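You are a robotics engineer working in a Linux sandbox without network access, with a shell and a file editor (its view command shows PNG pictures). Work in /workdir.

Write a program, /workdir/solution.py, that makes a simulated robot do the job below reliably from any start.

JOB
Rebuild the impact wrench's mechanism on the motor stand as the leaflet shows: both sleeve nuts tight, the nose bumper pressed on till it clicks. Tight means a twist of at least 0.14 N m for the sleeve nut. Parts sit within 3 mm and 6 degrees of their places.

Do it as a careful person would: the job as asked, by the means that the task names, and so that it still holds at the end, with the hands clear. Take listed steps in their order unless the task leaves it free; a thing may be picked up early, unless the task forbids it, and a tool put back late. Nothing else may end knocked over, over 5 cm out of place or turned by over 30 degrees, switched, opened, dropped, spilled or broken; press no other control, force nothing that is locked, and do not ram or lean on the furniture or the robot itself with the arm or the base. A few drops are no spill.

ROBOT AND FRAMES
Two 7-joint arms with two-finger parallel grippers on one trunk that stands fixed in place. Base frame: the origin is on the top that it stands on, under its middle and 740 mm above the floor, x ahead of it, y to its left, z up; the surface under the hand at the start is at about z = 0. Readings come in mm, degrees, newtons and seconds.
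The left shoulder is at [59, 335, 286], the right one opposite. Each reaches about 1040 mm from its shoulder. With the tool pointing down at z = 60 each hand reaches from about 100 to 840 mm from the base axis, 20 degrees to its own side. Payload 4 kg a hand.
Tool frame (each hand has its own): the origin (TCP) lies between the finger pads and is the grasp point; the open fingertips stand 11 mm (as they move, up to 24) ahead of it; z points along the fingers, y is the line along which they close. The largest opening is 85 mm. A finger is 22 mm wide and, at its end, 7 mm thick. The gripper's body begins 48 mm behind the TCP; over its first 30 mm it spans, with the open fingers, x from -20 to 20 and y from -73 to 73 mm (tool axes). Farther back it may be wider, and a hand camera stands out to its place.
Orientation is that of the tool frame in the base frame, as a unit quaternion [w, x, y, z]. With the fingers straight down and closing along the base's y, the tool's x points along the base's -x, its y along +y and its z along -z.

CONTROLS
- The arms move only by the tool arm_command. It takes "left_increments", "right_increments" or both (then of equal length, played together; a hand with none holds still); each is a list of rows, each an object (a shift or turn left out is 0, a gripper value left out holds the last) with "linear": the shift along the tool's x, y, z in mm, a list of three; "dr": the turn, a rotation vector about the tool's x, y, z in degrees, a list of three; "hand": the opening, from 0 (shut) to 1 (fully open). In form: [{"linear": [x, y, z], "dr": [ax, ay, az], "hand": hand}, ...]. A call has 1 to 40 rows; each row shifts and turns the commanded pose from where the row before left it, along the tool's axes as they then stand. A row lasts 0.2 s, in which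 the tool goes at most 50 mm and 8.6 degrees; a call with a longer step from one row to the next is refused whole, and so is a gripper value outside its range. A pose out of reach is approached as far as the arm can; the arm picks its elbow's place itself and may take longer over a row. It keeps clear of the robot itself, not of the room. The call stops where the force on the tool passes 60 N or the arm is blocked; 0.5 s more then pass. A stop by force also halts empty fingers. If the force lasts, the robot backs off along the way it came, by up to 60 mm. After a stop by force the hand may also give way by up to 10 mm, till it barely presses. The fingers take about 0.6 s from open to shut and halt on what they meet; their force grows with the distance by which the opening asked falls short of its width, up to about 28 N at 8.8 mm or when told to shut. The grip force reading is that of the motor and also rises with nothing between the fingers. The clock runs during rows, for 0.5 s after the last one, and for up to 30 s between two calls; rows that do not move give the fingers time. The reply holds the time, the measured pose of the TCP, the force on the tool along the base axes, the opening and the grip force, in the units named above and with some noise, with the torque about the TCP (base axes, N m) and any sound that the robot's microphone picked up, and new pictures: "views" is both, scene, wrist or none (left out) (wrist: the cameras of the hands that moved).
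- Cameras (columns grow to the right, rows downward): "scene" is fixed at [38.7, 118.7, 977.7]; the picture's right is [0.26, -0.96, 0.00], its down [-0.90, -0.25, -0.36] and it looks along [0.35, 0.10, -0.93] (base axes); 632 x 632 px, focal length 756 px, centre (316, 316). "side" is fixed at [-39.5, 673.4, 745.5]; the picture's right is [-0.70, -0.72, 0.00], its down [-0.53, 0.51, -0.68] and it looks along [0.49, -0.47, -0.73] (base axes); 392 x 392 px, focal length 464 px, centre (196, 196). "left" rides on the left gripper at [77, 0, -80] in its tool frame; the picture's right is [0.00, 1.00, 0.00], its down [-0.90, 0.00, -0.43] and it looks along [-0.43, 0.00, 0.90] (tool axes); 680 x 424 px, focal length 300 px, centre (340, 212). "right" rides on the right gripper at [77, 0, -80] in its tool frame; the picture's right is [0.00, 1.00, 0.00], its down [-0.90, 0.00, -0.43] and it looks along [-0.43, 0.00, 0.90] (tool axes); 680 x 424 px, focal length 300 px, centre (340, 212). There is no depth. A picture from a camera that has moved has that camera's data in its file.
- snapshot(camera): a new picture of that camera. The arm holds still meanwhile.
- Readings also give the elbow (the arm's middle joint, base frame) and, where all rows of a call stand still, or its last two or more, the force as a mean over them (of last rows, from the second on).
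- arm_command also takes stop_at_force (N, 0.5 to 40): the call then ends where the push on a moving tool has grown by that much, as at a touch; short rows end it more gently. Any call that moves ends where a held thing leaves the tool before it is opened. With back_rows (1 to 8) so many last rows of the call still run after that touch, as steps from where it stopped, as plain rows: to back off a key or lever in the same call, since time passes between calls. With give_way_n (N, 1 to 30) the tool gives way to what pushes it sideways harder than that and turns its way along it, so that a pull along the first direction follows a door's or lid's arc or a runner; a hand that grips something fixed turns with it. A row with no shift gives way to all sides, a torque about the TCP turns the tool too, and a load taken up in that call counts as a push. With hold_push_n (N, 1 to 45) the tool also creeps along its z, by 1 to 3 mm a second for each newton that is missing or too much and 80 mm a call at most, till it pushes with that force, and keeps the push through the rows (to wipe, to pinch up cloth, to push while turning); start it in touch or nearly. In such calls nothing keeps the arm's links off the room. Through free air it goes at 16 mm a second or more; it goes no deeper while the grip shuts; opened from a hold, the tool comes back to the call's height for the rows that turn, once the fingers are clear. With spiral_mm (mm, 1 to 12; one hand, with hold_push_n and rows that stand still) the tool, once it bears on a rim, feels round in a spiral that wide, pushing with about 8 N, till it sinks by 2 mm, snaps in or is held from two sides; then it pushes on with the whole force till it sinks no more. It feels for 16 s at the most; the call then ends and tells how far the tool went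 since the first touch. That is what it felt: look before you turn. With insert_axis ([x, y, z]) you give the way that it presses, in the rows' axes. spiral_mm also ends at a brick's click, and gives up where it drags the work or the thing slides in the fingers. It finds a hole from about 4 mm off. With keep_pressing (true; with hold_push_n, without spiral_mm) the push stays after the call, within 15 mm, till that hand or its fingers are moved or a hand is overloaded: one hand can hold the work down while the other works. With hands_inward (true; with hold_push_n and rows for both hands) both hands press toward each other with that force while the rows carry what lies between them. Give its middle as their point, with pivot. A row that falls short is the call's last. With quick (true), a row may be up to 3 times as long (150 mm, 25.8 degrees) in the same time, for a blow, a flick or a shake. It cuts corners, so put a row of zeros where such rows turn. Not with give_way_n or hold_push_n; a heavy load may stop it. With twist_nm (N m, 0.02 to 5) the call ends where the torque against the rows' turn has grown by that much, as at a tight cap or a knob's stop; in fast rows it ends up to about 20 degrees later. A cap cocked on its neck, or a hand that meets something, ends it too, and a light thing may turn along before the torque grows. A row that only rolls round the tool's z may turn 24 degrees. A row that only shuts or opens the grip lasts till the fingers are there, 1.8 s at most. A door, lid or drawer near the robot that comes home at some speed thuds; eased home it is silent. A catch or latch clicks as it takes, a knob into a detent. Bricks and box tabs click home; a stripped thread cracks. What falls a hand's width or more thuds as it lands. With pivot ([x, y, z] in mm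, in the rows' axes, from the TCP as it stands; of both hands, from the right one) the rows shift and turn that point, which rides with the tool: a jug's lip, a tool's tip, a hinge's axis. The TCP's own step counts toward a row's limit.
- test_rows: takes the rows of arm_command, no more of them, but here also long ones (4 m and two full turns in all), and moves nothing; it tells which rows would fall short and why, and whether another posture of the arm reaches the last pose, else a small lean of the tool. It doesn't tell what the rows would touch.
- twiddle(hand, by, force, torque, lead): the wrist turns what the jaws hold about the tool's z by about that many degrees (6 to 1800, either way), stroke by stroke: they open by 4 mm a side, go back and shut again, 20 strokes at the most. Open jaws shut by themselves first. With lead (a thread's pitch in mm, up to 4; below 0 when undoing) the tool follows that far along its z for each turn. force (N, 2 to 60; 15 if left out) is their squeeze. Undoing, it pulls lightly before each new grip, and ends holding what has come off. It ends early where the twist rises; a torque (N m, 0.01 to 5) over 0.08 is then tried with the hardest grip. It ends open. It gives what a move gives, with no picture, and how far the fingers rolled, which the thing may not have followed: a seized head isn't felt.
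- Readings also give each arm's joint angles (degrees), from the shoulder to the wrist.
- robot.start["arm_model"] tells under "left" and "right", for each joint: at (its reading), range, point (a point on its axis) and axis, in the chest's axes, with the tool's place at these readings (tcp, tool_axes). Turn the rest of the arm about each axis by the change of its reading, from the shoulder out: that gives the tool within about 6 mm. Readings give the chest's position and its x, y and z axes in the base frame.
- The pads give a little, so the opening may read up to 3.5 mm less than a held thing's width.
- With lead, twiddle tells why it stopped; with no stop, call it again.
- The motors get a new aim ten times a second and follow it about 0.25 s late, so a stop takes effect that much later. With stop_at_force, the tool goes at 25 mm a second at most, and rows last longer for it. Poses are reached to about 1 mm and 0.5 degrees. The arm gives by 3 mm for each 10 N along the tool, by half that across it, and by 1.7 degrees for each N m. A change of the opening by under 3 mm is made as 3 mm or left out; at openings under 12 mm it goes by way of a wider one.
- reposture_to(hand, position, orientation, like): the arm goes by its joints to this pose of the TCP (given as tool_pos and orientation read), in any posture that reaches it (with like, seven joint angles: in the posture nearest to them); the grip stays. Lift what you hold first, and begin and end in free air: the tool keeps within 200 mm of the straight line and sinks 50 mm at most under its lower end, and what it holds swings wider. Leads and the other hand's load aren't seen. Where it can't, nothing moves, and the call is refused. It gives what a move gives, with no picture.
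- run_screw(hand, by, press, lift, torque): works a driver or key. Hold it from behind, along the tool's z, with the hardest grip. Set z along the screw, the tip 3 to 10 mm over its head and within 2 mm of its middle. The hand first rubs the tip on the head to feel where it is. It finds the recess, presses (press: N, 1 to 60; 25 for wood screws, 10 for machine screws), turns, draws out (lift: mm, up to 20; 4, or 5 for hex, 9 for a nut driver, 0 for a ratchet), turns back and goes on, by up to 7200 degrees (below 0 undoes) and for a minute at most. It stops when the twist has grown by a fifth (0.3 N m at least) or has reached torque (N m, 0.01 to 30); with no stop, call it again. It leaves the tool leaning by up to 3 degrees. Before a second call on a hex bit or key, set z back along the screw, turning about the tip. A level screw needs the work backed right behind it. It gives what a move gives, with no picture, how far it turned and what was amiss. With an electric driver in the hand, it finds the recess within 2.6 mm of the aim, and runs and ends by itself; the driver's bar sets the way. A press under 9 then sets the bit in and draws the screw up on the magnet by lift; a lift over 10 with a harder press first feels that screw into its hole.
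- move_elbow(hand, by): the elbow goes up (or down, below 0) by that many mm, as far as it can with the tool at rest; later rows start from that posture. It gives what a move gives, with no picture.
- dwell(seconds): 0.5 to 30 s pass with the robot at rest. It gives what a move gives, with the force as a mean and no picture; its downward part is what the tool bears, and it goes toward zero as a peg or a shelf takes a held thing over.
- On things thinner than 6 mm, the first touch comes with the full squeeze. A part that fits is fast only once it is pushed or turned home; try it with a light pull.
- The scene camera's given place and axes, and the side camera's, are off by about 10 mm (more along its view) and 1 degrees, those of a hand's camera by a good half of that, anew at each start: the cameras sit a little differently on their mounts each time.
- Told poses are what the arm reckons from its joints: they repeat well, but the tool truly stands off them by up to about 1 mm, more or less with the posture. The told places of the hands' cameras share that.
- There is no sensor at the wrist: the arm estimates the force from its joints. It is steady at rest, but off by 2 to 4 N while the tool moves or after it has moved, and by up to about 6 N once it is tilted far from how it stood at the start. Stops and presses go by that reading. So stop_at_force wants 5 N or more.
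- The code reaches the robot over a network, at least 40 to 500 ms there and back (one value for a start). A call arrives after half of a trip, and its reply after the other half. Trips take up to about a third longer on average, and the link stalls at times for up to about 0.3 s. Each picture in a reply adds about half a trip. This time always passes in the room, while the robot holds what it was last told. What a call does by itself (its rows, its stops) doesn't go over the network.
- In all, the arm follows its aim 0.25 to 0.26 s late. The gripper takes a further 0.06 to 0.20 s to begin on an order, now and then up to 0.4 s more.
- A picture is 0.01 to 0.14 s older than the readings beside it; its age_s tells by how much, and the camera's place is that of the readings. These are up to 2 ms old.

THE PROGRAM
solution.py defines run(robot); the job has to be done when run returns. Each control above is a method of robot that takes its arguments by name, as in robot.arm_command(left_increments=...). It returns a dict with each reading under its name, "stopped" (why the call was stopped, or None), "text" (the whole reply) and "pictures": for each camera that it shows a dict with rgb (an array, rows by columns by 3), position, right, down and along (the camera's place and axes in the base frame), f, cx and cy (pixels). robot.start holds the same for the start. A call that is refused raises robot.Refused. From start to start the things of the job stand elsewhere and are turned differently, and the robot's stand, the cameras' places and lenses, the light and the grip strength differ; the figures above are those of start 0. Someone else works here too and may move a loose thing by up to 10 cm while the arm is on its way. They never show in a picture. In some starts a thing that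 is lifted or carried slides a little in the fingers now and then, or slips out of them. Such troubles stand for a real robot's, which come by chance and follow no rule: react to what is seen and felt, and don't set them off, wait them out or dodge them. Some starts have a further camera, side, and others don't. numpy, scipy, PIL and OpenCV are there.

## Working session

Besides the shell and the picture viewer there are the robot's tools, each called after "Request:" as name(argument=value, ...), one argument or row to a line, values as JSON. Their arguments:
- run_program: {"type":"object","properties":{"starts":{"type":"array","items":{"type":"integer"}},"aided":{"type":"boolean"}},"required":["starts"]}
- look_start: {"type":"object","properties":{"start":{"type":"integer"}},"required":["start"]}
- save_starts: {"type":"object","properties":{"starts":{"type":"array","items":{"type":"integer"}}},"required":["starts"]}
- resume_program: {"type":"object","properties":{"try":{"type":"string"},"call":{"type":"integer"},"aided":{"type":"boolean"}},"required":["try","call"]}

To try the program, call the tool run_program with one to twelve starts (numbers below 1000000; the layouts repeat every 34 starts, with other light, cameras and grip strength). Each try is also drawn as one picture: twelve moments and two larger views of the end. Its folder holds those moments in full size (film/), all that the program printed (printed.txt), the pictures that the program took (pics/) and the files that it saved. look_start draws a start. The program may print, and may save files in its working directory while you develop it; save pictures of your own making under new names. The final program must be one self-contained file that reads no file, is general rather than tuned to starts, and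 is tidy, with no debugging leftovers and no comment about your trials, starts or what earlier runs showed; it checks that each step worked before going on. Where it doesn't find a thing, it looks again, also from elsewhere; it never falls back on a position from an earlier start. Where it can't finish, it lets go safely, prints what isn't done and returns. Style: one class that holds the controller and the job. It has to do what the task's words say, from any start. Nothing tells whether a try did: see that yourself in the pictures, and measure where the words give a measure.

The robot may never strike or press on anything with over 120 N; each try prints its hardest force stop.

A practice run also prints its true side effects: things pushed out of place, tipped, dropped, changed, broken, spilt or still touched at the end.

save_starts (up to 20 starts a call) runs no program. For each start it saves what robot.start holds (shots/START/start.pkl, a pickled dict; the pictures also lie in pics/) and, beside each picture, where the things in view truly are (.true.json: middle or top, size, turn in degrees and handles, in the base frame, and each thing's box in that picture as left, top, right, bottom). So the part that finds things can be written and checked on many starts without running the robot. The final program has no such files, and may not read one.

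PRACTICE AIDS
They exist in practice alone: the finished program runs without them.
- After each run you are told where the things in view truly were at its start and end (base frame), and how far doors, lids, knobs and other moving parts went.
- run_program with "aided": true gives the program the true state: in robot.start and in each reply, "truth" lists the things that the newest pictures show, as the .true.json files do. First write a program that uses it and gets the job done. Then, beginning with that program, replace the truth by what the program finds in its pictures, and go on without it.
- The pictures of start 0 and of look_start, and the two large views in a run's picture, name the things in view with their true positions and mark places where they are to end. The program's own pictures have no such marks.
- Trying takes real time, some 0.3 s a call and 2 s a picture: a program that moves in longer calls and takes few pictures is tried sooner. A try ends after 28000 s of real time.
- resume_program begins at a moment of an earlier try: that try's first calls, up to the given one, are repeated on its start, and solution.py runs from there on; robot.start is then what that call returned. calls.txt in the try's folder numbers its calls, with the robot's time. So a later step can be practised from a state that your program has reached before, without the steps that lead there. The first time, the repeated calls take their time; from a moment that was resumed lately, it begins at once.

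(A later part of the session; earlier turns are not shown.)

```bash
cd /workdir && sed -n 1,470p src/4_job.py
```

```text
# ---------------------------------------------------------------- the job

class Mechanic:
    """Works both arms, one at a time, keeps track of the bench and carries out the leaflet's steps."""

    def __init__(self, robot):
        self.robot, self.reading, self.heard = robot, robot.start, ''
        chest = np.array(robot.start['chest position'])
        self.arms = {hand: read_arm(robot.start['arm_model'][hand], chest) for hand in SIDE}
        self.errors = {hand: (np.eye(4), np.eye(4)) for hand in SIDE}
        self.hand, self.board, self.hues, self.stand = 'left', None, None, None
        self.fixtures, self.loose, self.built = [], [], []
        self.hem = None  # the places that the cloth covers, where the fingers would pinch it
        self.held, self.hold = None, None  # the thing in the fingers, and its pose in the tool frame
        self.span, self.opening = 0, 0  # the fingers' width on it, and the width that lets it go
        self.leads = []  # where to look for the things whose places aren't known: kind and place, the likeliest first
        self.doubted = []  # kinds and places of the finds that came to nothing
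        self.troubles = 0  # how often something went wrong; after each time, things are looked at from other sides
        self.tried = []  # the tool poses of the grips that were set out for since the last one that held
        self.aim = self.tool()

    # ---- readings and pictures

    def call(self, control, aim=None, **arguments):
        """Gives an order, keeps track of the pose that the arm aims at, and tells why it was stopped, if it was."""
        self.reading = getattr(self.robot, control)(**arguments)
        stopped, tool = self.reading['stopped'] or '', self.tool()
        trace(self, control, arguments, aim)  #D
        self.heard += str(self.reading.get('heard', ''))
        if stopped or aim is None or norm(difference(tool, aim)) > 3:
            self.aim = tool
        else:
            self.aim = nudged(aim, 0.1 * difference(tool, aim), aim[:3, 3])
        if self.held:
            self.check_grip(stopped)
        return stopped

    def check_grip(self, stopped):
        force, soft = self.sensed('gripper_force'), self.held.kind is BUMPER
        if 'left the tool' in stopped or self.width() < 3 or (soft and force < 0.7):
            self.part_with()
            raise RuntimeError('it slipped out of the fingers')
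        if not soft and (force < 5 or self.width() < self.span - 3):
            raise RuntimeError('it slid in the fingers')

    def part_with(self):
        """Notes that the held thing is no longer held, and where that was."""
        self.leads.insert(0, (self.held.kind, self.aim[:2, 3]))
        self.held = None

    def sensed(self, name):
        return np.array(self.reading[f'{self.hand}_{name}'])

    def width(self):
        return float(self.sensed('width'))

    def tool(self):
        axes = Rotation.from_quat(np.roll(self.sensed('orientation'), -1)).as_matrix()
        return self.errors[self.hand][1] @ frame(self.sensed('tool_pos'), axes)

    def camera(self):
        """The hand camera's pose in the tool frame."""
        return CAMERA @ self.errors[self.hand][0]

    def look(self):
        """A view from the hand's camera, with the fingers masked."""
        picture = self.robot.snapshot(camera=self.hand)['pictures'][self.hand]
        mount, offset = self.errors[self.hand]
        axes = Rotation.from_matrix(np.c_[picture['right'], picture['down'], picture['along']]).as_matrix()
        lens = SimpleNamespace(pose=self.camera(), f=picture['f'], centre=np.array([picture['cx'], picture['cy']]) - 0.5)
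        free = np.zeros(picture['rgb'].shape[:2], np.uint8)
        free[3:-3, 3:-3] = 255
        for block in gripper(round(self.width()))[0].blocks:
            grown = corners(block, 8 if self.board is None else 0.6)
            cv2.fillConvexPoly(free, cv2.convexHull(np.int32(project(lens, grown))), 0)
        pose = offset @ frame(picture['position'], axes) @ mount
        return make_view(np.ascontiguousarray(picture['rgb'], np.uint8), pose, lens.f, lens.centre, self.hand, free)

    # ---- room to move

    def things(self):
        return [thing for thing in [self.stand, *self.built, *self.loose] if thing is not None]

    def bodies(self, skip=None):
        return [(thing.kind.shape, thing.pose) for thing in self.things() if thing is not skip]

    def summit(self):
        """The height of the highest thing."""
        return max([0] + [apply(pose, shape.rims)[:, 2].max() for shape, pose in self.bodies()])

    def floor(self, places):
        return BOARD_TOP * (beyond(self.board, BOARD_SLAB, places).max(1) < 0)

    def gaps(self, points, skip=None, most=30.0):
        """How far each point is from everything but the bench."""
        gaps = np.full(points.shape[:-1], most)
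        for shape, pose in self.fixtures + self.bodies(skip):
            near = norm(points - apply(pose, shape.middle), axis=-1) < shape.reach + most
            gaps[near] = np.minimum(gaps[near], distance(shape.blocks, apply(inverse(pose), points[near])))
        return gaps

    def bench_gaps(self, points):
        return np.minimum(points[..., 2], distance(BOARD.blocks, apply(inverse(self.board), points)))

    def clearance(self, points, skip=None):
        """How far each point is from everything. The bench, which is known best, counts as twice as far."""
        return np.minimum(2 * self.bench_gaps(points), self.gaps(points, skip, 45.0))

    def room(self, poses, width, skip=None):
        """The hand's clearance at each tool pose; the farther back from the fingertips, the more is kept in reserve."""
        points = gripper(round(width))[1]
        return (self.clearance(apply(poses, points), skip) - reserve(points)).min(-1)

    def slack(self, poses):
        """How easily the arm reaches each tool pose, with its forearm clear of everything."""
        arm = posture(self.arms[self.hand], poses)
        return np.minimum(arm.slack, self.gaps(arm.forearm, most=100.0).min(1) - 55)

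    def load(self, poses):
        """Points on the held thing, at each of these tool poses."""
        return apply(poses @ self.hold, self.held.kind.shape.rims[::3]) if self.held else apply(poses, np.zeros((1, 3)))

    def ceiling(self, pose):
        """The height to which the arm can take the tool straight up from this pose."""
        reached = posture(self.arms[self.hand], raised(pose, np.arange(10, 450, 10)[:, None])).slack > 2
        return pose[2, 3] + 10 * np.cumprod(reached).sum()

    def route(self, goal):
        """The corners of the lowest clear way to the goal (up, across, down), and which way round the wrist rolls."""
        start = self.aim
        lowest = max(start[2, 3], goal[2, 3], 0 if self.held or norm((goal - start)[:2, 3]) < 100 else 145)
        for height, long_way in itertools.product(np.arange(lowest, 430, 20), (False, True)):
            top = [raised(pose, min(height, self.ceiling(pose)) - pose[2, 3]) for pose in (start, goal)]
            across = sweep(*top, 12, long_way)
            arm = posture(self.arms[self.hand], np.r_[sweep(start, top[0], 20), across, sweep(top[1], goal, 20)])
            if arm.slack.min() > 0 and abs(np.diff(arm.joints, axis=0)).max() < 60:
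                step = difference(*top)
                near = norm(step[:3]) < 6 and norm(step[3:]) < 6 and not long_way
                if near or min(self.room(across, self.width()).min(), self.clearance(self.load(across)).min()) > 12:
                    return top, long_way
        return None, False

    # ---- moves

    def command(self, rows, aim=None, **options):
        return self.call('arm_command', aim, **{f'{self.hand}_increments': rows}, **options)

    def follow(self, poses, **options):
        """Takes the tool through these poses, a row for each; tells why it stopped short, if it did."""
        for first in range(0, len(poses), 40):
            some = poses[first:first + 40]
            rows = [{'linear': row[:3, 3].tolist(), 'dr': Rotation.from_matrix(row[:3, :3]).as_rotvec(degrees=True).tolist()}
                    for row in inverse(np.r_[[self.aim], some[:-1]]) @ some]
            stopped = self.command(rows, some[-1], **options)
            if stopped:
                return stopped
        return ''

    def glide(self, goal, step=30):
        """A straight move through free air. Fingers that merely part from something go on."""
        stopped = self.follow(sweep(self.aim, goal, step))
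        if 'left the tool' in stopped:
            stopped = self.follow(sweep(self.aim, goal, step))
        if stopped:
            raise RuntimeError(stopped)

    def strayed(self):
        """Whether the elbow has left its upright place and come near the wall."""
        arm = self.arms[self.hand]
        return self.sensed('elbow')[1] - arm.wall < min(125, posture(arm, self.aim[None]).gap[0] - 25)

    def lift_elbow(self):
        self.call('move_elbow', self.aim, hand=self.hand, by=100)

    def cross(self, start, goal, step, long_way=False):
        """Glides in stretches, as the elbow strays on the way, and tells whether it got there.

        It gives up where the elbow nears the wall or the arm falls short."""
        arm, poses = self.arms[self.hand], sweep(start, goal, step, long_way)
        stray = 9 + 0.8 * norm(apply(poses[0], -Z * arm.hand) - apply(start, -Z * arm.hand))
        while len(poses) and norm(difference(goal, self.aim)) > 1:
            count = int(np.clip((self.sensed('elbow')[1] - arm.wall - 75) / stray, 1, 20))
            halt, poses = poses[:count][-1], poses[count:]
            self.glide(halt, step)
            if self.strayed():
                log('elbow', self.sensed('elbow')[1] - arm.wall, posture(arm, self.aim[None]).gap[0])  #D
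                self.lift_elbow()
            if self.strayed() or norm(difference(halt, self.tool())) > 6:
                log('gives up', difference(halt, self.tool()))  #D
                return False
        return True

    def feel(self, goal, step):
        """A slow, straight move that ends at a touch; tells whether it did."""
        return bool(self.follow(sweep(self.aim, goal, step), stop_at_force=7))

    def swing(self, goal):
        """Goes by the joints to a pose high over the bench, ending with the elbow up."""
        told = inverse(self.errors[self.hand][1]) @ goal
        stopped = self.call('reposture_to', goal, hand=self.hand, position=told[:3, 3].tolist(),
                            orientation=np.roll(Rotation.from_matrix(told[:3, :3]).as_quat(), 1).tolist(),
                            like=posture(self.arms[self.hand], goal[None]).joints[0].tolist())
        if stopped:
            raise RuntimeError(stopped)

    def travel(self, goal):
        """Takes the tool over whatever is in the way to the goal."""
        top, long_way = self.route(goal)
        log('travel', goal[:3, 3], None if top is None else round(top[0][2, 3]), long_way)  #D
        if top is not None:
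            self.rise(top[0][2, 3])
            if self.cross(*top, 35, long_way):
                if abs(self.sensed('joint angles')[2]) > 30:
                    self.lift_elbow()
                if self.cross(self.aim, goal, 20):
                    return
        height = max(330, self.summit() + self.aim[2, 3] - self.load(self.aim)[:, 2].min() + 90)
        self.rise(height)
        self.swing(raised(goal, max(0, height - goal[2, 3])))
        self.glide(goal, 20)

    def rise(self, height):
        if height > self.aim[2, 3] + 1:
            self.glide(raised(self.aim, height - self.aim[2, 3]))

    def set_fingers(self, width):
        self.command([{'hand': float(np.clip(width / OPEN, 0, 1))}, {}, {}], self.aim)

    def stand_by(self):
        """Takes the hand to its waiting place, over its own side of the bench."""
        self.rise(300)
        self.swing(frame([330, 330 * SIDE[self.hand], 380], pointing_down(90 * SIDE[self.hand])))

    def park(self):
        """Raises the arm so far that the other one can work all over the bench."""
        if self.aim[2, 3] < PARKED - 20:
            self.stand_by()
            self.swing(frame([420, 325 * SIDE[self.hand], PARKED], turn(Y, -90) @ pointing_down(90 * SIDE[self.hand])))

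    def use(self, hand):
        if hand != self.hand:
            self.park()
            self.hand = hand
            self.aim = self.tool()
        if self.aim[2, 3] > 600:
            self.stand_by()

    def hands_for(self, place):
        """The hand on the place's side of the stand, and the other one."""
        return sorted(SIDE, key=lambda hand: SIDE[hand] * (self.stand.pose[1, 3] - place[1]))

    # ---- finding things

    def survey(self, shift=(0, 0, 0)):
        """Views of the whole bench by both hands."""
        views, lift = [], max(0, self.summit() - 125)
        for hand in ('right', 'left'):
            self.use(hand)
            self.rise(240 + lift)
            for x, y, z, yaw, pitch in SURVEY:
                place = (np.array([x, y, z + lift]) + shift) * [1, SIDE[hand], 1]
                self.swing(frame(place, pointing_down(SIDE[hand] * yaw, pitch)))
                views.append(self.look())
        return views

    def views_round(self, place):
        """Views of a place from four sides."""
        views = []
        for yaw in SIDE[self.hand] * (np.array([0, 90, 180, 270]) + 35 * self.troubles % 90):
            poses = np.array([frame(place, pointing_down(yaw + more, pitch)) @ frame(-CAMERA[:3, 3] - CAMERA[:3, 2] * span)
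                              for span, pitch, more in itertools.product((260, 320), (0, 20, -15, 35), (0, -30, 30))])
            poses = poses[(self.slack(poses) > 5) & (self.room(poses, self.width()) > 25) & (poses[:, 2, 3] > 145)]
            with suppress(IndexError, self.robot.Refused):
                self.travel(poses[0])
                views.append(self.look())
        keep_views('round', views)  #D
        return views

    def map_bench(self):
        """Calibrates the cameras, and finds the board, what stands round it, the stand and the parts."""
        views, self.errors = adjust_views(self.survey())
        self.aim = self.errors[self.hand][1] @ self.aim
        keep_views('survey', views)  #D
        self.find_board(views)
        self.locate(views, self.board[:2, 3], 480)

    def find_board(self, views):
        poses = resting(BOARD, np.eye(3), combinations(np.arange(250, 450, 2.5), np.arange(-280, 280, 2.5)), 0)
        pose = poses[likeness(BOARD, poses, views[::2], 32, 12).argmax()]
        self.board = fit(BOARD, pose, views, [3, 3, 0.01, 0.01, 0.01, 1])[0]
        log('board', self.board[:3, 3])  #D
        heap, self.hem = find_cloth(self.board, views)
        self.fixtures = [(TRUNK, np.eye(4)), (WALLS, self.board), (LEAFLET, find_leaflet(self.board, views)), *heap]
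        for arm in self.arms.values():
            arm.wall = self.board[1, 3] - SIDE_WALL
        places = apply(self.board, BOARD_FACE)
        self.hues = {hand: warmth(mosaic([view for view in views if view.hand == hand], places)) for hand in SIDE}

    def missing(self):
        """The kinds of the things whose places aren't known, once for each thing."""
        wanted = [STAND] + [step.kind for step in STEPS]
        for thing in self.things() + [self.held] * bool(self.held):
            wanted.remove(thing.kind)
        return wanted

    def weigh(self, kind, pose, views, reaches=(2, 1.5, 1), others=(), doubt=None):
        """A thing fitted to the views near this pose, with the merit of the fit."""
        shape = kind.shape
        near = views_of(apply(pose, shape.middle), views)
        if not near:
            return SimpleNamespace(kind=kind, pose=pose, views=[], merit=0, vague=False)
        doubt = doubt or ([3, 3, 0.2, 0.05, 0.05, 8] if tilt_of(pose) < 2 else [3, 3, 1.5, 6, 6, 8])
        pose, share = fit(shape, pose, near, doubt, reaches, others)
        core = apply(pose, shape.core)
        hue = np.median([warmth(lookup(view.image, project(view, core))) - self.hues[view.hand] for view in near])
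        merit = likeness(shape, pose[None], near)[0] + share - np.clip(max(kind.hue[0] - hue, hue - kind.hue[1]), 0, 0.25)
        return SimpleNamespace(kind=kind, pose=pose, views=[], merit=merit, vague=False)

    def suspicion(self, thing):
        """What it counts against a find that others in the same place have come to nothing."""
        return 0.08 * sum(norm(place - thing.pose[:3, 3]) < kind.shape.reach for kind, place in self.doubted if kind is thing.kind)

    def candidates(self, kind, views, centre, radius):
        """The likeliest things of this kind round a place."""
        shape, large = kind.shape, kind.shape.reach > 40
        low, high = np.maximum(centre - radius, [50, -750]), np.minimum(centre + radius, [620, 750])
        if large:
            places = combinations(*(np.arange(a, b, 5 if shape.reach > 50 else 3.5) for a, b in zip(low, high)))
            places = places[beyond(self.board, BOARD_SLAB, places).max(1) < (30 if radius < 500 and not self.stand else 200)]
        else:
            places = busy_places(views, low, high, shape.reach)
        slabs = [(self.board, BOARD_SLAB)]
        if self.stand and kind is not STAND:
            slabs += [(self.stand.pose, STAND_FOOT), (self.stand.pose, STAND_PLATE)]
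        poses = likeliest(shape, rest_poses(kind, places, slabs), list(map(coarse, views)) if large else views)
        others = [] if kind is STAND else self.bodies()
        for other, pose in others + self.fixtures:
            poses = poses[distance(other.blocks, apply(inverse(pose) @ poses, shape.core[:20])).min(1) > -1.5]
        found = []
        while len(poses) and len(found) < 12:
            close = frame(combinations(np.arange(-3, 3.1), np.arange(-3, 3.1), [0])) @ poses[0]
            pose = close[likeness(shape, close, views).argmax()]
            thing = self.weigh(kind, pose, views, (4, 3, 2, 1.5, 1) if large else (2, 1.5, 1), others)
            rims = apply(thing.pose, shape.rims)
            afloat = min([self.bench_gaps(rims).min()] + [distance(other.blocks, apply(inverse(at), rims)).min() for other, at in others])
            thing.merit += distinctness(shape, thing.pose, views)
            thing.merit *= (1 + len(views_of(apply(thing.pose, shape.middle), views, 3))) / 4
            thing.merit -= 0.06 * np.clip(abs(afloat) - 1, 0, 5) + 0.2 * (tilt_of(thing.pose) / 180) ** 2 + self.suspicion(thing)
            found.append(thing)
            middles = apply(poses, shape.middle)
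            apart = norm(middles - middles[0], axis=1) > max(5, 0.3 * shape.reach)
            poses = poses[apart | (poses[:, :3, 2] @ poses[0, :3, 2] < 0.9)]
        return found

    def locate(self, views, centre, radius, only=None, lowest=SURE):
        """Looks for the missing things round a place. The plainest are taken first, and their edges blanked for the rest."""
        rest = list(views)
        for least in (1.05, 0.85, lowest):
            kinds = {kind.name: kind for kind in self.missing() if only is None or kind is only}.values()
            if not kinds:
                return
            leaflet = [body for body in self.fixtures if body[0] is LEAFLET]
            for k, view in enumerate(views):
                rest[k] = without(view, self.bodies() + [(BOARD, self.board)] * (least < 1), leaflet)
            found = [thing for kind in kinds for thing in self.candidates(kind, rest, centre, radius)]
            for thing in sorted(found, key=lambda thing: -thing.merit):
                if thing.merit > least and thing.kind in self.missing() and not any(overlapping(thing, other) for other in self.things()):
                    thing.vague = only is None and thing.merit < PLAIN
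                    self.admit(thing, views)
                elif least == lowest and thing.kind in self.missing():
                    log('  not', thing.kind.name, apply(thing.pose, thing.kind.shape.middle).round(1), round(tilt_of(thing.pose)), round(thing.merit, 2)) if thing.merit > 0.2 else 0  #D
                    self.leads.append((thing.kind, thing.pose[:2, 3]))

    def admit(self, thing, views):
        """Adds a found thing to those known. Its pins tell which way round the stand is."""
        log('found', thing.kind.name, apply(thing.pose, thing.kind.shape.middle).round(1), round(tilt_of(thing.pose)), round(thing.merit, 2))  #D
        near = views_of(apply(thing.pose, thing.kind.shape.middle), views, 10)
        thing.views = near[:3]
        if thing.kind is STAND:
            turned = self.weigh(STAND, thing.pose @ frame(axes=turn(Z, 180)), views)
            self.stand = max(thing, turned, key=lambda stand: fit(PIN_HEADS, stand.pose, near, [0.3] * 6, (1.5, 1))[1])
        else:
            self.loose.append(thing)

    def on_stand(self, step, views):
        """The step's part as the views show it best on its way down to its place."""
        heights = {step.place[2], step.place[2] + step.proud, *(gate - 1.5 for gate in step.gates)}
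        poses = [self.stand.pose @ frame((*step.place[:2], height)) for height in sorted(heights)]
        rest, found = [without(view, self.bodies()) for view in views], []
        for pose in poses:
            part, alone = (self.weigh(step.kind, pose, some, others=self.bodies(), doubt=[0.7, 0.7, 1.5, 0.3, 0.3, 4])
                           for some in (views, rest))
            part.merit = (part.merit + alone.merit) / 2 - self.suspicion(part)
            found.append(part)
        log('on stand', [(round(float((inverse(self.stand.pose) @ thing.pose)[2, 3]) - step.place[2], 1), round(float(thing.merit), 2)) for thing in found])  #D
        return max(found, key=lambda thing: thing.merit + 0.1 * self.in_place(thing, step))

    def in_place(self, thing, step):
        """Whether the thing sits in the step's place, or would with only its screwing or pressing left to do."""
        offset = difference(inverse(self.stand.pose) @ thing.pose, frame(step.place))
        period = thing.kind.period
        turned = abs((offset[5] + period / 2) % period - period / 2) if period else 0
        return norm(offset[:2]) < 2.5 and -2.5 < offset[2] < 2.5 + step.proud and tilt_of(thing.pose) < 5 and turned < 5

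    def search_leads(self, step, lowest):
        """Looks from close by round the likeliest places of a part that is missing, or was seen only vaguely."""
        for thing in self.loose:
            if thing.kind is step.kind and thing.vague:
                self.miss(thing)
        places = [place for kind, place in self.leads if kind is step.kind]
        self.leads = [lead for lead in self.leads if lead[0] is not step.kind]
        for _ in range(3):
            if places and step.kind in self.missing():
                centre = places[0]
                places = [place for place in places if norm(place - centre) > 80]
                self.use(self.hands_for(centre)[0])
                near_stand = norm(centre - self.stand.pose[:2, 3]) < 70
                views = self.views_round(np.r_[centre, (self.stand.pose[2, 3] + step.place[2]) * near_stand])
                if views and near_stand:
                    self.check_stand(views)
                    part = self.on_stand(step, views)
                    self.loose += [part] * bool(part.merit > SEEN + 0.1 * (not self.in_place(part, step)))
                if views:
                    self.locate(views, centre, 150, step.kind, lowest)

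    def search(self, step):
        """Looks for the step's part if its place isn't known: where it is likeliest, then all over the bench."""
        for shift, lowest in ((None, SURE), ((25, -10, 0), 0.45), ((-10, -35, 10), 0.3)):
            if shift and (self.stand is None or step.kind in self.missing()):
                views = self.survey(shift)
                keep_views('again', views)  #D
                known, self.loose, self.leads = self.loose, [], []
                self.locate(views, self.board[:2, 3], 700)
                for thing in known:
                    if thing.kind in self.missing() and not any(overlapping(thing, other) for other in self.things()):
                        self.loose.append(thing)
            if self.stand:
                self.search_leads(step, lowest)
        if self.stand is None or step.kind not in [thing.kind for thing in self.loose]:
            raise LookupError('not found: ' + ', '.join(kind.name for kind in self.missing()))

    # ---- planning grips

    def overhead(self, step):
        """The height over the stand's base at which the step's part is first lined up."""
        return max(step.gates[0] + 25, self.summit() - self.stand.pose[2, 3] + 20)

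    def serves(self, hand, step):
        """Whether this hand can hold the step's part high enough over its place."""
        tools = frame((*step.place[:2], self.overhead(step) + step.kind.tip + 35), pointing_down(np.arange(0, 360, 60)))
        return posture(self.arms[hand], self.stand.pose @ tools).slack.max() > 3

    def placings(self, step, grip):
        """Poses of the part on the stand, turned in each way that fits, and how good each is with this grip."""
        poses = frame(step.place, turn(Z, np.arange(0, 360, step.kind.period or 5)))
        tools = self.stand.pose @ poses @ grip
        room = np.minimum(self.room(tools, step.kind.width), self.room(tools, step.kind.width + 7))
        slack = np.minimum(self.slack(tools), self.slack(raised(tools, self.overhead(step) - step.place[2])))
        return poses, np.where(slack > 3, np.minimum(room, 12) + 0.01 * np.minimum(slack, 40), -99)

    def free_spots(self, thing, lean):
        """Roomy places on the hand's side of the board or table, where the thing could be put; the best first."""
        spread = thing.kind.shape.reach if lean > 80 else norm(thing.kind.shape.rims[:, :2], axis=1).max()
        places = self.board[:2, 3] + combinations(range(-160, 161, 20), range(-460, 461, 20))
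        places = places[(SIDE[self.hand] * (places[:, 1] - self.stand.pose[1, 3]) > -90) & (places[:, 0] > 190)]
        out = beyond(self.board, BOARD_SLAB, places).max(1)
        spots = np.c_[places, self.floor(places)]
        free = np.minimum(self.gaps(spots + 5 * Z, thing, 200.0) - spread, 130 if lean > 80 else 55)
```

```bash
cd /workdir && sed -n 470,930p src/4_job.py
```

```text
        free = np.minimum(self.gaps(spots + 5 * Z, thing, 200.0) - spread, 130 if lean > 80 else 55)
        reach = self.slack(frame(spots + 20 * Z, pointing_down(0)))
        keep = ((out < -spread - 15) | (out > spread + 35)) & (free > 20) & (reach > 8)
        costs = 0.08 * norm(places - thing.pose[:2, 3], axis=1) + 40 * (out > 0) - free
        spots = spots[keep][np.argsort(costs[keep])]
        cells = np.unique(spots[:, :2] // 60, axis=0, return_index=True)[1]
        return spots[np.sort(cells)[:30]]

    def staging(self, thing, grip, width, steepest=180):
        """A tool pose that puts the thing, held like this, down on a free spot; None if there is none.

        It is laid on its side only where the hand could then take it nearer to its top."""
        shape, leans = thing.kind.shape, leanings(thing)
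        slant = np.degrees(np.arctan2(grip[2, 0], -grip[2, 2]))
        regrip = frame(axes=turn(Y, (np.copysign(60, slant) - slant) * (abs(grip[2, 1]) < 0.7)))
        for lean in leans[(leans < steepest) & (headroom(shape, grip, width, leans) > 3)]:
            for spot in self.free_spots(thing, lean):
                tools = frame(spot, turn(Z, np.arange(0, 360, 20))) @ leant(shape, grip, lean) @ grip
                needed = [tools, backed(tools, 45), raised(tools, 80)]
                needed += [backed(tools @ regrip, way) for way in (12, STANDOFF) if lean > 80]
                slack = np.minimum.reduce([self.slack(poses) for poses in needed])
                if slack.max() > 10:
                    room = np.minimum.reduce([self.room(poses[slack > 10], width + 8, thing) for poses in needed])
                    if room.max() > 3:
                        return tools[slack > 10][np.argmax(np.minimum(room, 10) + 0.02 * slack[slack > 10])]
        return None

    def usable(self, thing, pose, width, grips, merits):
        """Plans for those grips on the thing in this pose that the arm reaches and the hand has room for; the best come early."""
        tools = pose @ grips
        slack = np.minimum.reduce([self.slack(backed(tools, way)) for way in (0, STANDOFF)] + [self.slack(raised(tools, 50))])
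        alike = sum(norm((tools - tool)[:, :3] * [20, 20, 20, 1], axis=(1, 2)) < 12 for tool in self.tried)
        tips = apply(tools, combinations([-11, -4, 4, 11], [-width / 2, width / 2], [fingertip(width)]))
        hem = self.hem.query(tips[..., :2], distance_upper_bound=12)[0]
        merits = merits + 0.05 * np.minimum(slack, 40) - 4 * alike - np.maximum(12 - hem.min(1), 0) - 30 * (hem < 2.5).sum(1)
        order = np.array([k for k in np.argsort(-merits) if slack[k] > 3], int)
        for first in range(0, len(order), 100):
            some, plans = order[first:first + 100], []
            some = some[distance(thing.kind.shape.blocks, apply(grips[some], gripper(round(width + 4))[1])).min(1) > 0.7]
            for opening, most in ((width + 12, 8), (width + 7, 2.5)):
                room = np.minimum.reduce([self.room(backed(tools[some], way), size, thing)
                                          for way, size in ((0, width), (0, opening), (15, opening), (STANDOFF, opening))])
                plans += [SimpleNamespace(pose=pose, grip=grips[k], width=width, opening=opening, merit=merits[k] + min(free, most))
                          for k, free in zip(some, room) if free > 2.5]
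                some = some[room <= 2.5]
            yield from sorted(plans, key=lambda plan: -plan.merit)

    def square_plan(self, thing, step):
        """The best grip from straight above that also serves to put the part on; None if there is none."""
        kind = thing.kind
        grips = grip_poses(combinations(range(0, 360, 10), [0], [8 * (kind is SUN)], [kind.tip], [0]), kind.width)
        plans = list(self.usable(thing, thing.pose, kind.width, grips, 0)) if tilt_of(thing.pose) < 2 else []
        for plan in plans if kind.period else ():
            plan.merit += self.placings(step, plan.grip)[1].max()
        return max((plan for plan in plans if plan.merit > 0), key=lambda plan: plan.merit, default=None)

    def slanting_plan(self, thing):
        """The best grip by which the thing can be stood on a free spot; None if there is none. Few of any slant are tried."""
        poses, tally = [thing.pose], defaultdict(itertools.count)
        if thing.kind in REVERSIBLE and tilt_of(thing.pose) > 60:
            poses.append(thing.pose @ frame(2 * thing.kind.shape.middle, turn(X, 180)))
        plans = heapq.merge(*(self.usable(thing, pose, *way) for pose in poses for way in slanting_grips(thing, pose)),
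                            key=lambda plan: -plan.merit)
        varied = (plan for plan in plans if next(tally[(plan.width, *np.round(6 * plan.grip[2, :3]))]) < 4)
        while some := list(itertools.islice(varied, 16)):
            for steepest, plan in itertools.product((80, 180), some):
                if self.staging(thing, plan.grip, plan.width, steepest) is not None:
                    return plan
        return None

    def plan_pick(self, thing, step):
        """Chooses the hand and the grip for the thing, to do the step or else to put it down; None if there is none."""
        working, hands = self.hand, self.hands_for(thing.pose[:2, 3])
        if len(self.tried) % 4 == 3 or (step and not self.serves(hands[0], step)):
            hands.reverse()
        for hand in hands:
            self.hand = hand
            square = step and self.serves(hand, step) and self.square_plan(thing, step)
            plan = square or self.slanting_plan(thing)
            self.hand = working
            if plan:
                thing.pose, plan.hand, plan.square = plan.pose, hand, bool(square)
                log('plan', thing.kind.name, hand, plan.square, 'pitch', round(180 - tilt_of(plan.grip)), 'pick', round(180 - tilt_of(thing.pose @ plan.grip)), 'w', plan.width, plan.opening, 'merit', round(plan.merit, 1))  #D
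                return plan
        return None

    # ---- picking up and putting down

    def miss(self, thing):
        """Marks the thing as one that has to be found again."""
        self.loose = [other for other in self.loose if other is not thing]
        self.leads.insert(0, (thing.kind, thing.pose[:2, 3]))

    def doubt(self, thing):
        self.miss(thing)
        self.doubted.append((thing.kind, thing.pose[:3, 3]))

    def nearest(self, step):
        """The loose part for this step that is nearest to its place; fallen and troublesome ones come last."""
        place = apply(self.stand.pose, np.array(step.place))
        return min((thing for thing in self.loose if thing.kind is step.kind),
                   key=lambda thing: norm(thing.pose[:3, 3] - place) + 400 * (tilt_of(thing.pose) > 5) + 2000 * self.suspicion(thing))

    def sight(self, thing):
        """Looks at a loose thing from close by and corrects its pose; tells how far off that was."""
        view, kind, before, others = self.look(), thing.kind, thing.pose, self.bodies(thing)
        upright = tilt_of(before) < 2
        yaws = np.arange(-kind.period / 2, kind.period / 2, 6) if upright and kind.period else [0]
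        poses = nudged(before, combinations(range(-12, 13), range(-12, 13), [0], [0], [0], yaws), before[:3, 3])
        here, there = (self.weigh(kind, pose, [view], (3, 2, 1.5, 1, 1), others)
                       for pose in (before, poses[likeness(kind.shape, poses, [view]).argmax()]))
        seen = there if there.merit > here.merit + 0.04 else here
        log('sight', kind.name, difference(seen.pose, before), round(here.merit, 2), round(there.merit, 2), round(distinctness(kind.shape, seen.pose, [view]), 2))  #D
        show('sight', view, [(kind.shape, seen.pose)])  #D
        if seen.merit + distinctness(kind.shape, seen.pose, [view]) < 0.42 - self.suspicion(thing):
            self.doubt(thing)
            raise RuntimeError('it is no longer where it was')
        off = norm(apply(seen.pose, kind.shape.rims) - apply(before, kind.shape.rims), axis=1).max()
        thing.views = [view] + thing.views[:3] * bool(off < 4)
        thing.pose = seen.pose if upright else self.weigh(kind, seen.pose, thing.views, others=others).pose
        return off

    def make_room(self, thing):
        """Moves the nearest thing that lies close by this one to a free spot; tells whether there was one to move."""
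        near = [(distance(other.kind.shape.blocks, apply(inverse(other.pose) @ thing.pose, thing.kind.shape.rims)).min(), other)
                for other in self.loose if other is not thing]
        for gap, other in sorted(near, key=lambda entry: entry[0]):
            if gap < 35 and self.plan_pick(other, None):
                log('make room', other.kind.name, gap)  #D
                self.grasp(other)
                self.set_down()
                return True
        return False

    def grasp(self, thing, step=None):
        """Closes the fingers on the thing; tells whether they hold it from straight above, as the step needs."""
        for _ in range(3):
            plan = self.plan_pick(thing, step) or (step and self.make_room(thing) and self.plan_pick(thing, step))
            if not plan:
                self.doubt(thing)
                raise RuntimeError('neither hand can get at it')
            self.use(plan.hand)
            self.tried.append(thing.pose @ plan.grip)
            self.set_fingers(plan.opening)
            self.travel(backed(thing.pose @ plan.grip, STANDOFF))
            if self.sight(thing) < 4 and self.room(thing.pose @ plan.grip, plan.opening, thing) > 1.5:
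                break
            self.tried.pop()
        self.miss(thing)
        self.opening = plan.width + 7
        self.glide(backed(thing.pose @ plan.grip, 22), 15)
        if self.feel(thing.pose @ plan.grip, 3):
            raise RuntimeError('the fingers met something on their way down')
        self.set_fingers(BUMPER_SQUASHED if thing.kind is BUMPER else 0)
        if self.sensed('gripper_force') < 0.7 or (thing.kind is not BUMPER and abs(self.width() - plan.width - 0.5) > 3):
            self.doubt(thing)
            raise RuntimeError('the fingers did not close on it')
        self.held, self.span, self.tried = thing, self.width(), []
        self.hold = centred(thing.kind.shape, inverse(self.tool()) @ thing.pose)
        self.inspect(self.look(), [1.5, 0.5, 0.05, 0.1, 0.1, 3] if plan.square else [1.5, 0.5, 1, 0.1, 2, 2])
        return plan.square

    def inspect(self, view, doubt, may_have_slid=False):
        """Measures how the held thing sits between the fingers, unless they squash it out of shape."""
        if self.held.kind is BUMPER:
            return
        shape, tool = self.held.kind.shape, self.tool()
        own = [view._replace(pose=self.camera())]
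        others = [(other, inverse(tool) @ pose) for other, pose in self.bodies()]
        hold, share = fit(shape, self.hold, own, doubt, (3, 2, 1.5, 1, 1), others)
        log('in hand', difference(hold, self.hold), round(share, 2))  #D
        if may_have_slid:
            tips = fingertip(self.width())
            overlap = tips - apply(self.hold, shape.rims)[:, 2].min()
            ways, swings = combinations(np.arange(0, min(overlap, 30)), range(-30, 31, 3)).T
            poses = nudged(self.hold, np.c_[np.outer(ways, -tool[2, :3]), np.outer(swings, Y)], Z * (tips - 6))
            slid, slid_share = fit(shape, poses[likeness(shape, poses, own).argmax()], own, [1, 0.3, 2, 0.1, 3, 3], (2, 1.5, 1), others)
            log('  slid?', difference(slid, self.hold), round(slid_share, 2), slid_share > 1.5 * share + 0.12)  #D
            if slid_share > 1.5 * share + 0.12:
                hold = slid
        self.hold = hold
        true_hold(self)  #D
        show('hand', own[0], [(shape, hold)], others)  #D

    def fetch(self, step):
        """Takes the step's part up from straight above. Where it can't be taken so, it is first stood on a free spot."""
        for _ in range(4):
            if self.grasp(self.nearest(step), step):
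                self.glide(raised(self.aim, 45 if step.kind is NUT else 20), 8)
                return
            self.set_down()
        raise RuntimeError('it will not stand for a grip from above')

    def free_pose(self):
        """A tool pose that puts the held thing down on a free spot."""
        goal = self.staging(self.held, inverse(self.hold), self.opening - 7)
        if goal is None:
            raise RuntimeError('there is no free spot to put it down')
        return goal

    def set_down(self):
        """Lifts the held thing, stands it on a free spot and lets go."""
        thing, shape = self.held, self.held.kind.shape
        self.glide(raised(self.aim, 20), 8)
        goal = self.free_pose()
        self.travel(raised(goal, 20))
        pose = goal @ self.hold
        self.inspect(self.look(), [0.5, 0.3, 0.5, 0.1, 2, 1], True)
        goal = pose @ inverse(self.hold)
        self.glide(raised(goal, 12))
        self.feel(raised(goal, -6), 1.5)
        self.release()
        place = apply(pose, shape.middle)[None, :2]
        righting = Rotation.align_vectors([Z], [pose[:3, 2]])[0].as_matrix() if tilt_of(pose) < 80 else np.eye(3)
        thing.pose, thing.views = resting(shape, righting @ pose[:3, :3], place, self.floor(place))[0], []
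        self.loose.append(thing)

    def release(self):
        """Opens the fingers and draws them back."""
        if self.held:
            self.part_with()
        if self.width() < self.opening - 2:
            self.set_fingers(self.opening)
        if self.aim[2, 3] < 230:
            back = backed(self.aim, 45)
            self.glide(back if self.room(back, self.width()) > 0 else raised(self.aim, 45), 9)

    def let_go(self):
        """Lowers whatever is still in the fingers, however it hangs there, onto the bench, and takes the hand away."""
        if self.held and self.gaps(self.load(self.aim)).min() > 3:
            self.span = self.width()
            path = sweep(self.aim, self.grounded(), 10)
            if min(self.gaps(self.load(path)).min(), self.room(path, self.span).min()) < 2:
                self.travel(raised(self.free_pose(), 30))
            self.feel(raised(self.grounded(), -4), 3)
        self.release()

    def grounded(self):
        """The tool pose straight below, at which the held thing reaches the bench."""
        load = self.load(self.aim)
        return raised(self.aim, -(load[:, 2] - self.floor(load[:, :2])).min())

    # ---- putting on

    def check_stand(self, views):
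        """Corrects the stand's pose, and with it those of the parts on it, by close views; seeks it if it has moved."""
        others = self.bodies(self.stand) + ([(self.held.kind.shape, self.tool() @ self.hold)] if self.held else [])
        before = self.stand.pose
        pose, share = fit(STAND.shape, before, views, [2, 2, 0.05, 0.05, 0.05, 2], (4, 3, 2, 1.5, 1, 1), others)
        log('stand', difference(pose, before), round(share, 2))  #D
        show('stand', views[0], [(STAND.shape, pose)], others)  #D
        if share < 0.25:
            found = self.candidates(STAND, self.views_round(before[:3, 3] + 50 * Z), before[:2, 3], 130)
            best = max(found, key=lambda stand: stand.merit)
            log('stand again', difference(best.pose, before), best.merit)  #D
            if best.merit < 0.42:
                raise RuntimeError('the stand is not seen')
            pose = best.pose @ frame(axes=turn(Z, 180.0 * (best.pose[:3, 0] @ before[:3, 0] < 0)))
        for thing in [self.stand] + self.built:
            thing.pose = pose @ inverse(before) @ thing.pose

    def whereabouts(self):
        """Where the held part's base is, in the stand's frame."""
        return (inverse(self.stand.pose) @ self.tool() @ self.hold)[:3, 3]

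    def height(self):
        return self.whereabouts()[2]

    def astray(self, step):
        """Whether the held part has been dragged aside from its place."""
        return norm(self.whereabouts()[:2] - step.place[:2]) > 5

    def over(self, place, height):
        """The tool pose that holds the part at this height over its place."""
        return self.stand.pose @ raised(place, height - place[2, 3]) @ inverse(self.hold)

    def line_up(self, place, height):
        """Holds the part over its place, and measures both anew."""
        self.travel(self.over(place, height))
        view = self.look()
        self.inspect(view, [1, 0.5, 0.05, 0.1, 0.1, 3], True)
        if tilt_of(self.hold) < 172:
            raise RuntimeError('it hangs askew in the fingers')
        self.check_stand([view])

    def lower(self, step, place):
        """Lowers the part, feeling for its way where it catches; tells whether it went on."""
        rest, heights = step.place[2] + step.proud, [step.gates[0] + 7]
        while heights[-1] > rest - 3:
            heights.append(heights[-1] - (1.5 if any(-3 < heights[-1] - gate < 7 for gate in (*step.gates, rest)) else 4))
        self.travel(self.over(place, heights[0]))
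        self.follow(np.array([self.over(place, height) for height in heights[1:]]), stop_at_force=7)
        log('down at', round(self.height() - rest, 1))  #D
        before = np.inf
        while rest + 2.5 < self.height() < before - 1 and not self.astray(step):
            before = self.height()
            self.command([{}] * 3, hold_push_n=8, spiral_mm=3)
            log('spiral', round(self.height() - rest, 1), self.reading['stopped'])  #D
        return self.height() < max(rest + 2.5, step.gates[-1] - 5) and not self.astray(step)

    def insert(self, step):
        """Brings the held part to its place on the stand."""
        poses, merits = self.placings(step, inverse(self.hold))
        place, hover, clear = poses[merits.argmax()], step.gates[0] + 8, self.overhead(step)
        log('placing', round(np.degrees(np.arctan2(place[1, 0], place[0, 0]))), round(merits.max(), 1))  #D
        self.line_up(place, clear)
        if self.feel(self.over(place, hover), 4):
            self.glide(self.over(place, clear))
            raise RuntimeError('it meets the stand too early')
        for _ in range(3):
            self.line_up(place, hover)
            if self.lower(step, place):
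                return
            dragged = self.astray(step)
            if dragged:
                self.feel(self.over(place, self.height() + 2), 2)
            self.glide(raised(self.aim, hover - self.height()), 6)
            if dragged:
                break
        self.glide(raised(self.aim, clear - self.height()))
        raise RuntimeError('it will not go on')

    def wind_back(self, step, height):
        """Centres the open hand on the nut, no higher than it should be by now, and turns the wrist back for a long stroke."""
        wound = self.arms[self.hand].signs[6] * self.sensed('joint angles')[6]
        if wound > 0 or tilt_of(self.aim) < 178.5 or self.height() > height + 1:
            self.set_fingers(self.opening)
            upright = Rotation.align_vectors([-Z], [self.aim[:3, 2]])[0].as_matrix() @ self.aim[:3, :3]
            stud = apply(self.stand.pose, np.array(step.place))
            self.glide(frame([*stud[:2], self.aim[2, 3] - max(0, self.height() - height)], upright))
            self.follow(self.aim @ frame(axes=turn(Z, -np.arange(0, wound + 40, 8))))

    def tighten(self, step):
        """Screws the held nut down till it is tight."""
        self.part_with()
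        for proud in (step.proud + 2, step.proud / 2, 1, 1, 1, 1):
            self.wind_back(step, step.place[2] + proud)
            stopped = self.call('twiddle', hand=self.hand, by=1800, torque=NUT_TWIST, lead=NUT_LEAD)
            log('twiddle', round(self.height() - step.place[2], 1), stopped)  #D
            if 'twist' in stopped and self.height() < step.place[2] + 3:
                return
            if stopped:
                self.call('twiddle', hand=self.hand, by=-540, lead=-NUT_LEAD)
                raise RuntimeError('it does not run down its thread: ' + stopped)
        raise RuntimeError('it does not come tight')

    def press(self, step):
        """Presses the bumper down with the fingertips; tells whether it has clicked."""
        width = 33
        reach = frame(Z * (step.kind.shape.rims[:, 2].max() + fingertip(width)), pointing_down(0))
        poses, merits = self.placings(step, reach)
        for attempt in range(3):
            sector = np.arange(len(poses)) * 6 // len(poses) % 3 == attempt
            tool = self.stand.pose @ poses[sector][merits[sector].argmax()] @ reach
            self.set_fingers(width)
            self.travel(raised(tool, 25))
            self.feel(raised(tool, -2), 1.5)
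            log('touch', round(self.tool()[2, 3] - tool[2, 3], 1))  #D
            self.command([{}] * 8, hold_push_n=26)
            log('pressed', round(self.tool()[2, 3] - tool[2, 3], 1), self.heard)  #D
            self.glide(raised(tool, 45), 9)
            self.set_fingers(self.opening)
            if 'snap' in self.heard or 'click' in self.heard:
                return True
        return False

    def anvil_turn(self, place):
        """How far the anvil's square end is seen to be turned from its place."""
        views = [self.look()]
        poses = nudged(place, combinations([-1, 0, 1], [-1, 0, 1], [0], [0], [0], range(-45, 45, 3)), place[:3, 3])
        pose, share = fit(ANVIL_END, poses[likeness(ANVIL_END, poses, views).argmax()], views, [1, 1, 0.5, 0.1, 0.1, 6])
        log('anvil turn', difference(pose, place), round(share, 2))  #D
        show('square', views[0], [(ANVIL_END, pose)])  #D
        if share < 0.15:
            raise RuntimeError("the anvil's end is not seen")
        return difference(pose, place)[5]

    def square_anvil(self):
        """Turns the anvil back by its square end, if it has turned while the later parts went on."""
        if len(self.built) < len(STEPS):
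            return
        place = next(thing.pose for thing in self.built if thing.kind is ANVIL)
        tools = place @ grip_poses(combinations(range(0, 360, 90), [0], [0], [37], [0]), 12.4)
        tool, self.opening = tools[self.slack(backed(tools, 30)).argmax()], 28
        for _ in range(4):
            self.set_fingers(self.opening)
            self.travel(backed(tool, 30))
            turned = self.anvil_turn(place)
            if abs(turned) < 3:
                return
            grip = tool @ frame(axes=turn(Z, -turned))
            self.glide(backed(grip, 22))
            if not self.feel(grip, 3):
                self.set_fingers(0)
                if self.width() < 14.5:
                    self.glide(tool)
        raise RuntimeError('the anvil may be turned out of its place')

    def put_on(self, step):
        """Does one step of the leaflet from wherever its part is now, and checks it."""
        part = self.nearest(step)
        there = self.in_place(part, step)
        if not there:
            self.fetch(step)
            self.insert(step)
        elif step.kind is NUT:
            self.grasp(part, step)
        if self.held:
            if step.kind is NUT:
                self.tighten(step)
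                step = step._replace(proud=0)
            self.release()
            view = self.look()
            part = self.on_stand(step, [view])
            show('sits', view, [(step.kind.shape, part.pose)], self.bodies())  #D
            if part.merit < SEEN or not self.in_place(part, step):
                raise RuntimeError('it is not seen in its place')
        self.miss(part)
        if step.kind is BUMPER and not self.press(step):
            self.doubt(part)
            raise RuntimeError('it has not clicked')
        part.pose = self.stand.pose @ frame(step.place)
        self.built.append(part)

    def carry_out(self, step):
        """Tries the step till it has worked; tells whether it has."""
        log('\n=====', step.kind.name)  #D
        self.heard = ''
        for attempt in range(12):
            try:
                if attempt:
                    self.let_go()
                if self.board is None:
                    self.map_bench()
                self.search(step)
                self.put_on(step)
                return True
            except (RuntimeError, ValueError, self.robot.Refused) as trouble:
                print(f'{step.kind.name}: {trouble}')
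                self.troubles += 1
                log('!!!', trouble, traceback.format_exc() if isinstance(trouble, ValueError) else '')  #D
            except LookupError as trouble:
                print(trouble)
                log(traceback.format_exc())  #D
                break
        return False

    def run(self):
        done = len(list(itertools.takewhile(self.carry_out, STEPS)))
        faults = [f'the {step.kind.name} is not on' for step in STEPS[done:]]
        for finish in (self.square_anvil, self.let_go, self.park):
            try:
                finish()
            except (RuntimeError, self.robot.Refused) as trouble:
                faults.append(str(trouble))
        print('Not done: ' + '; '.join(faults) if faults else 'Done.')


def run(robot):
    Mechanic(robot).run()
```

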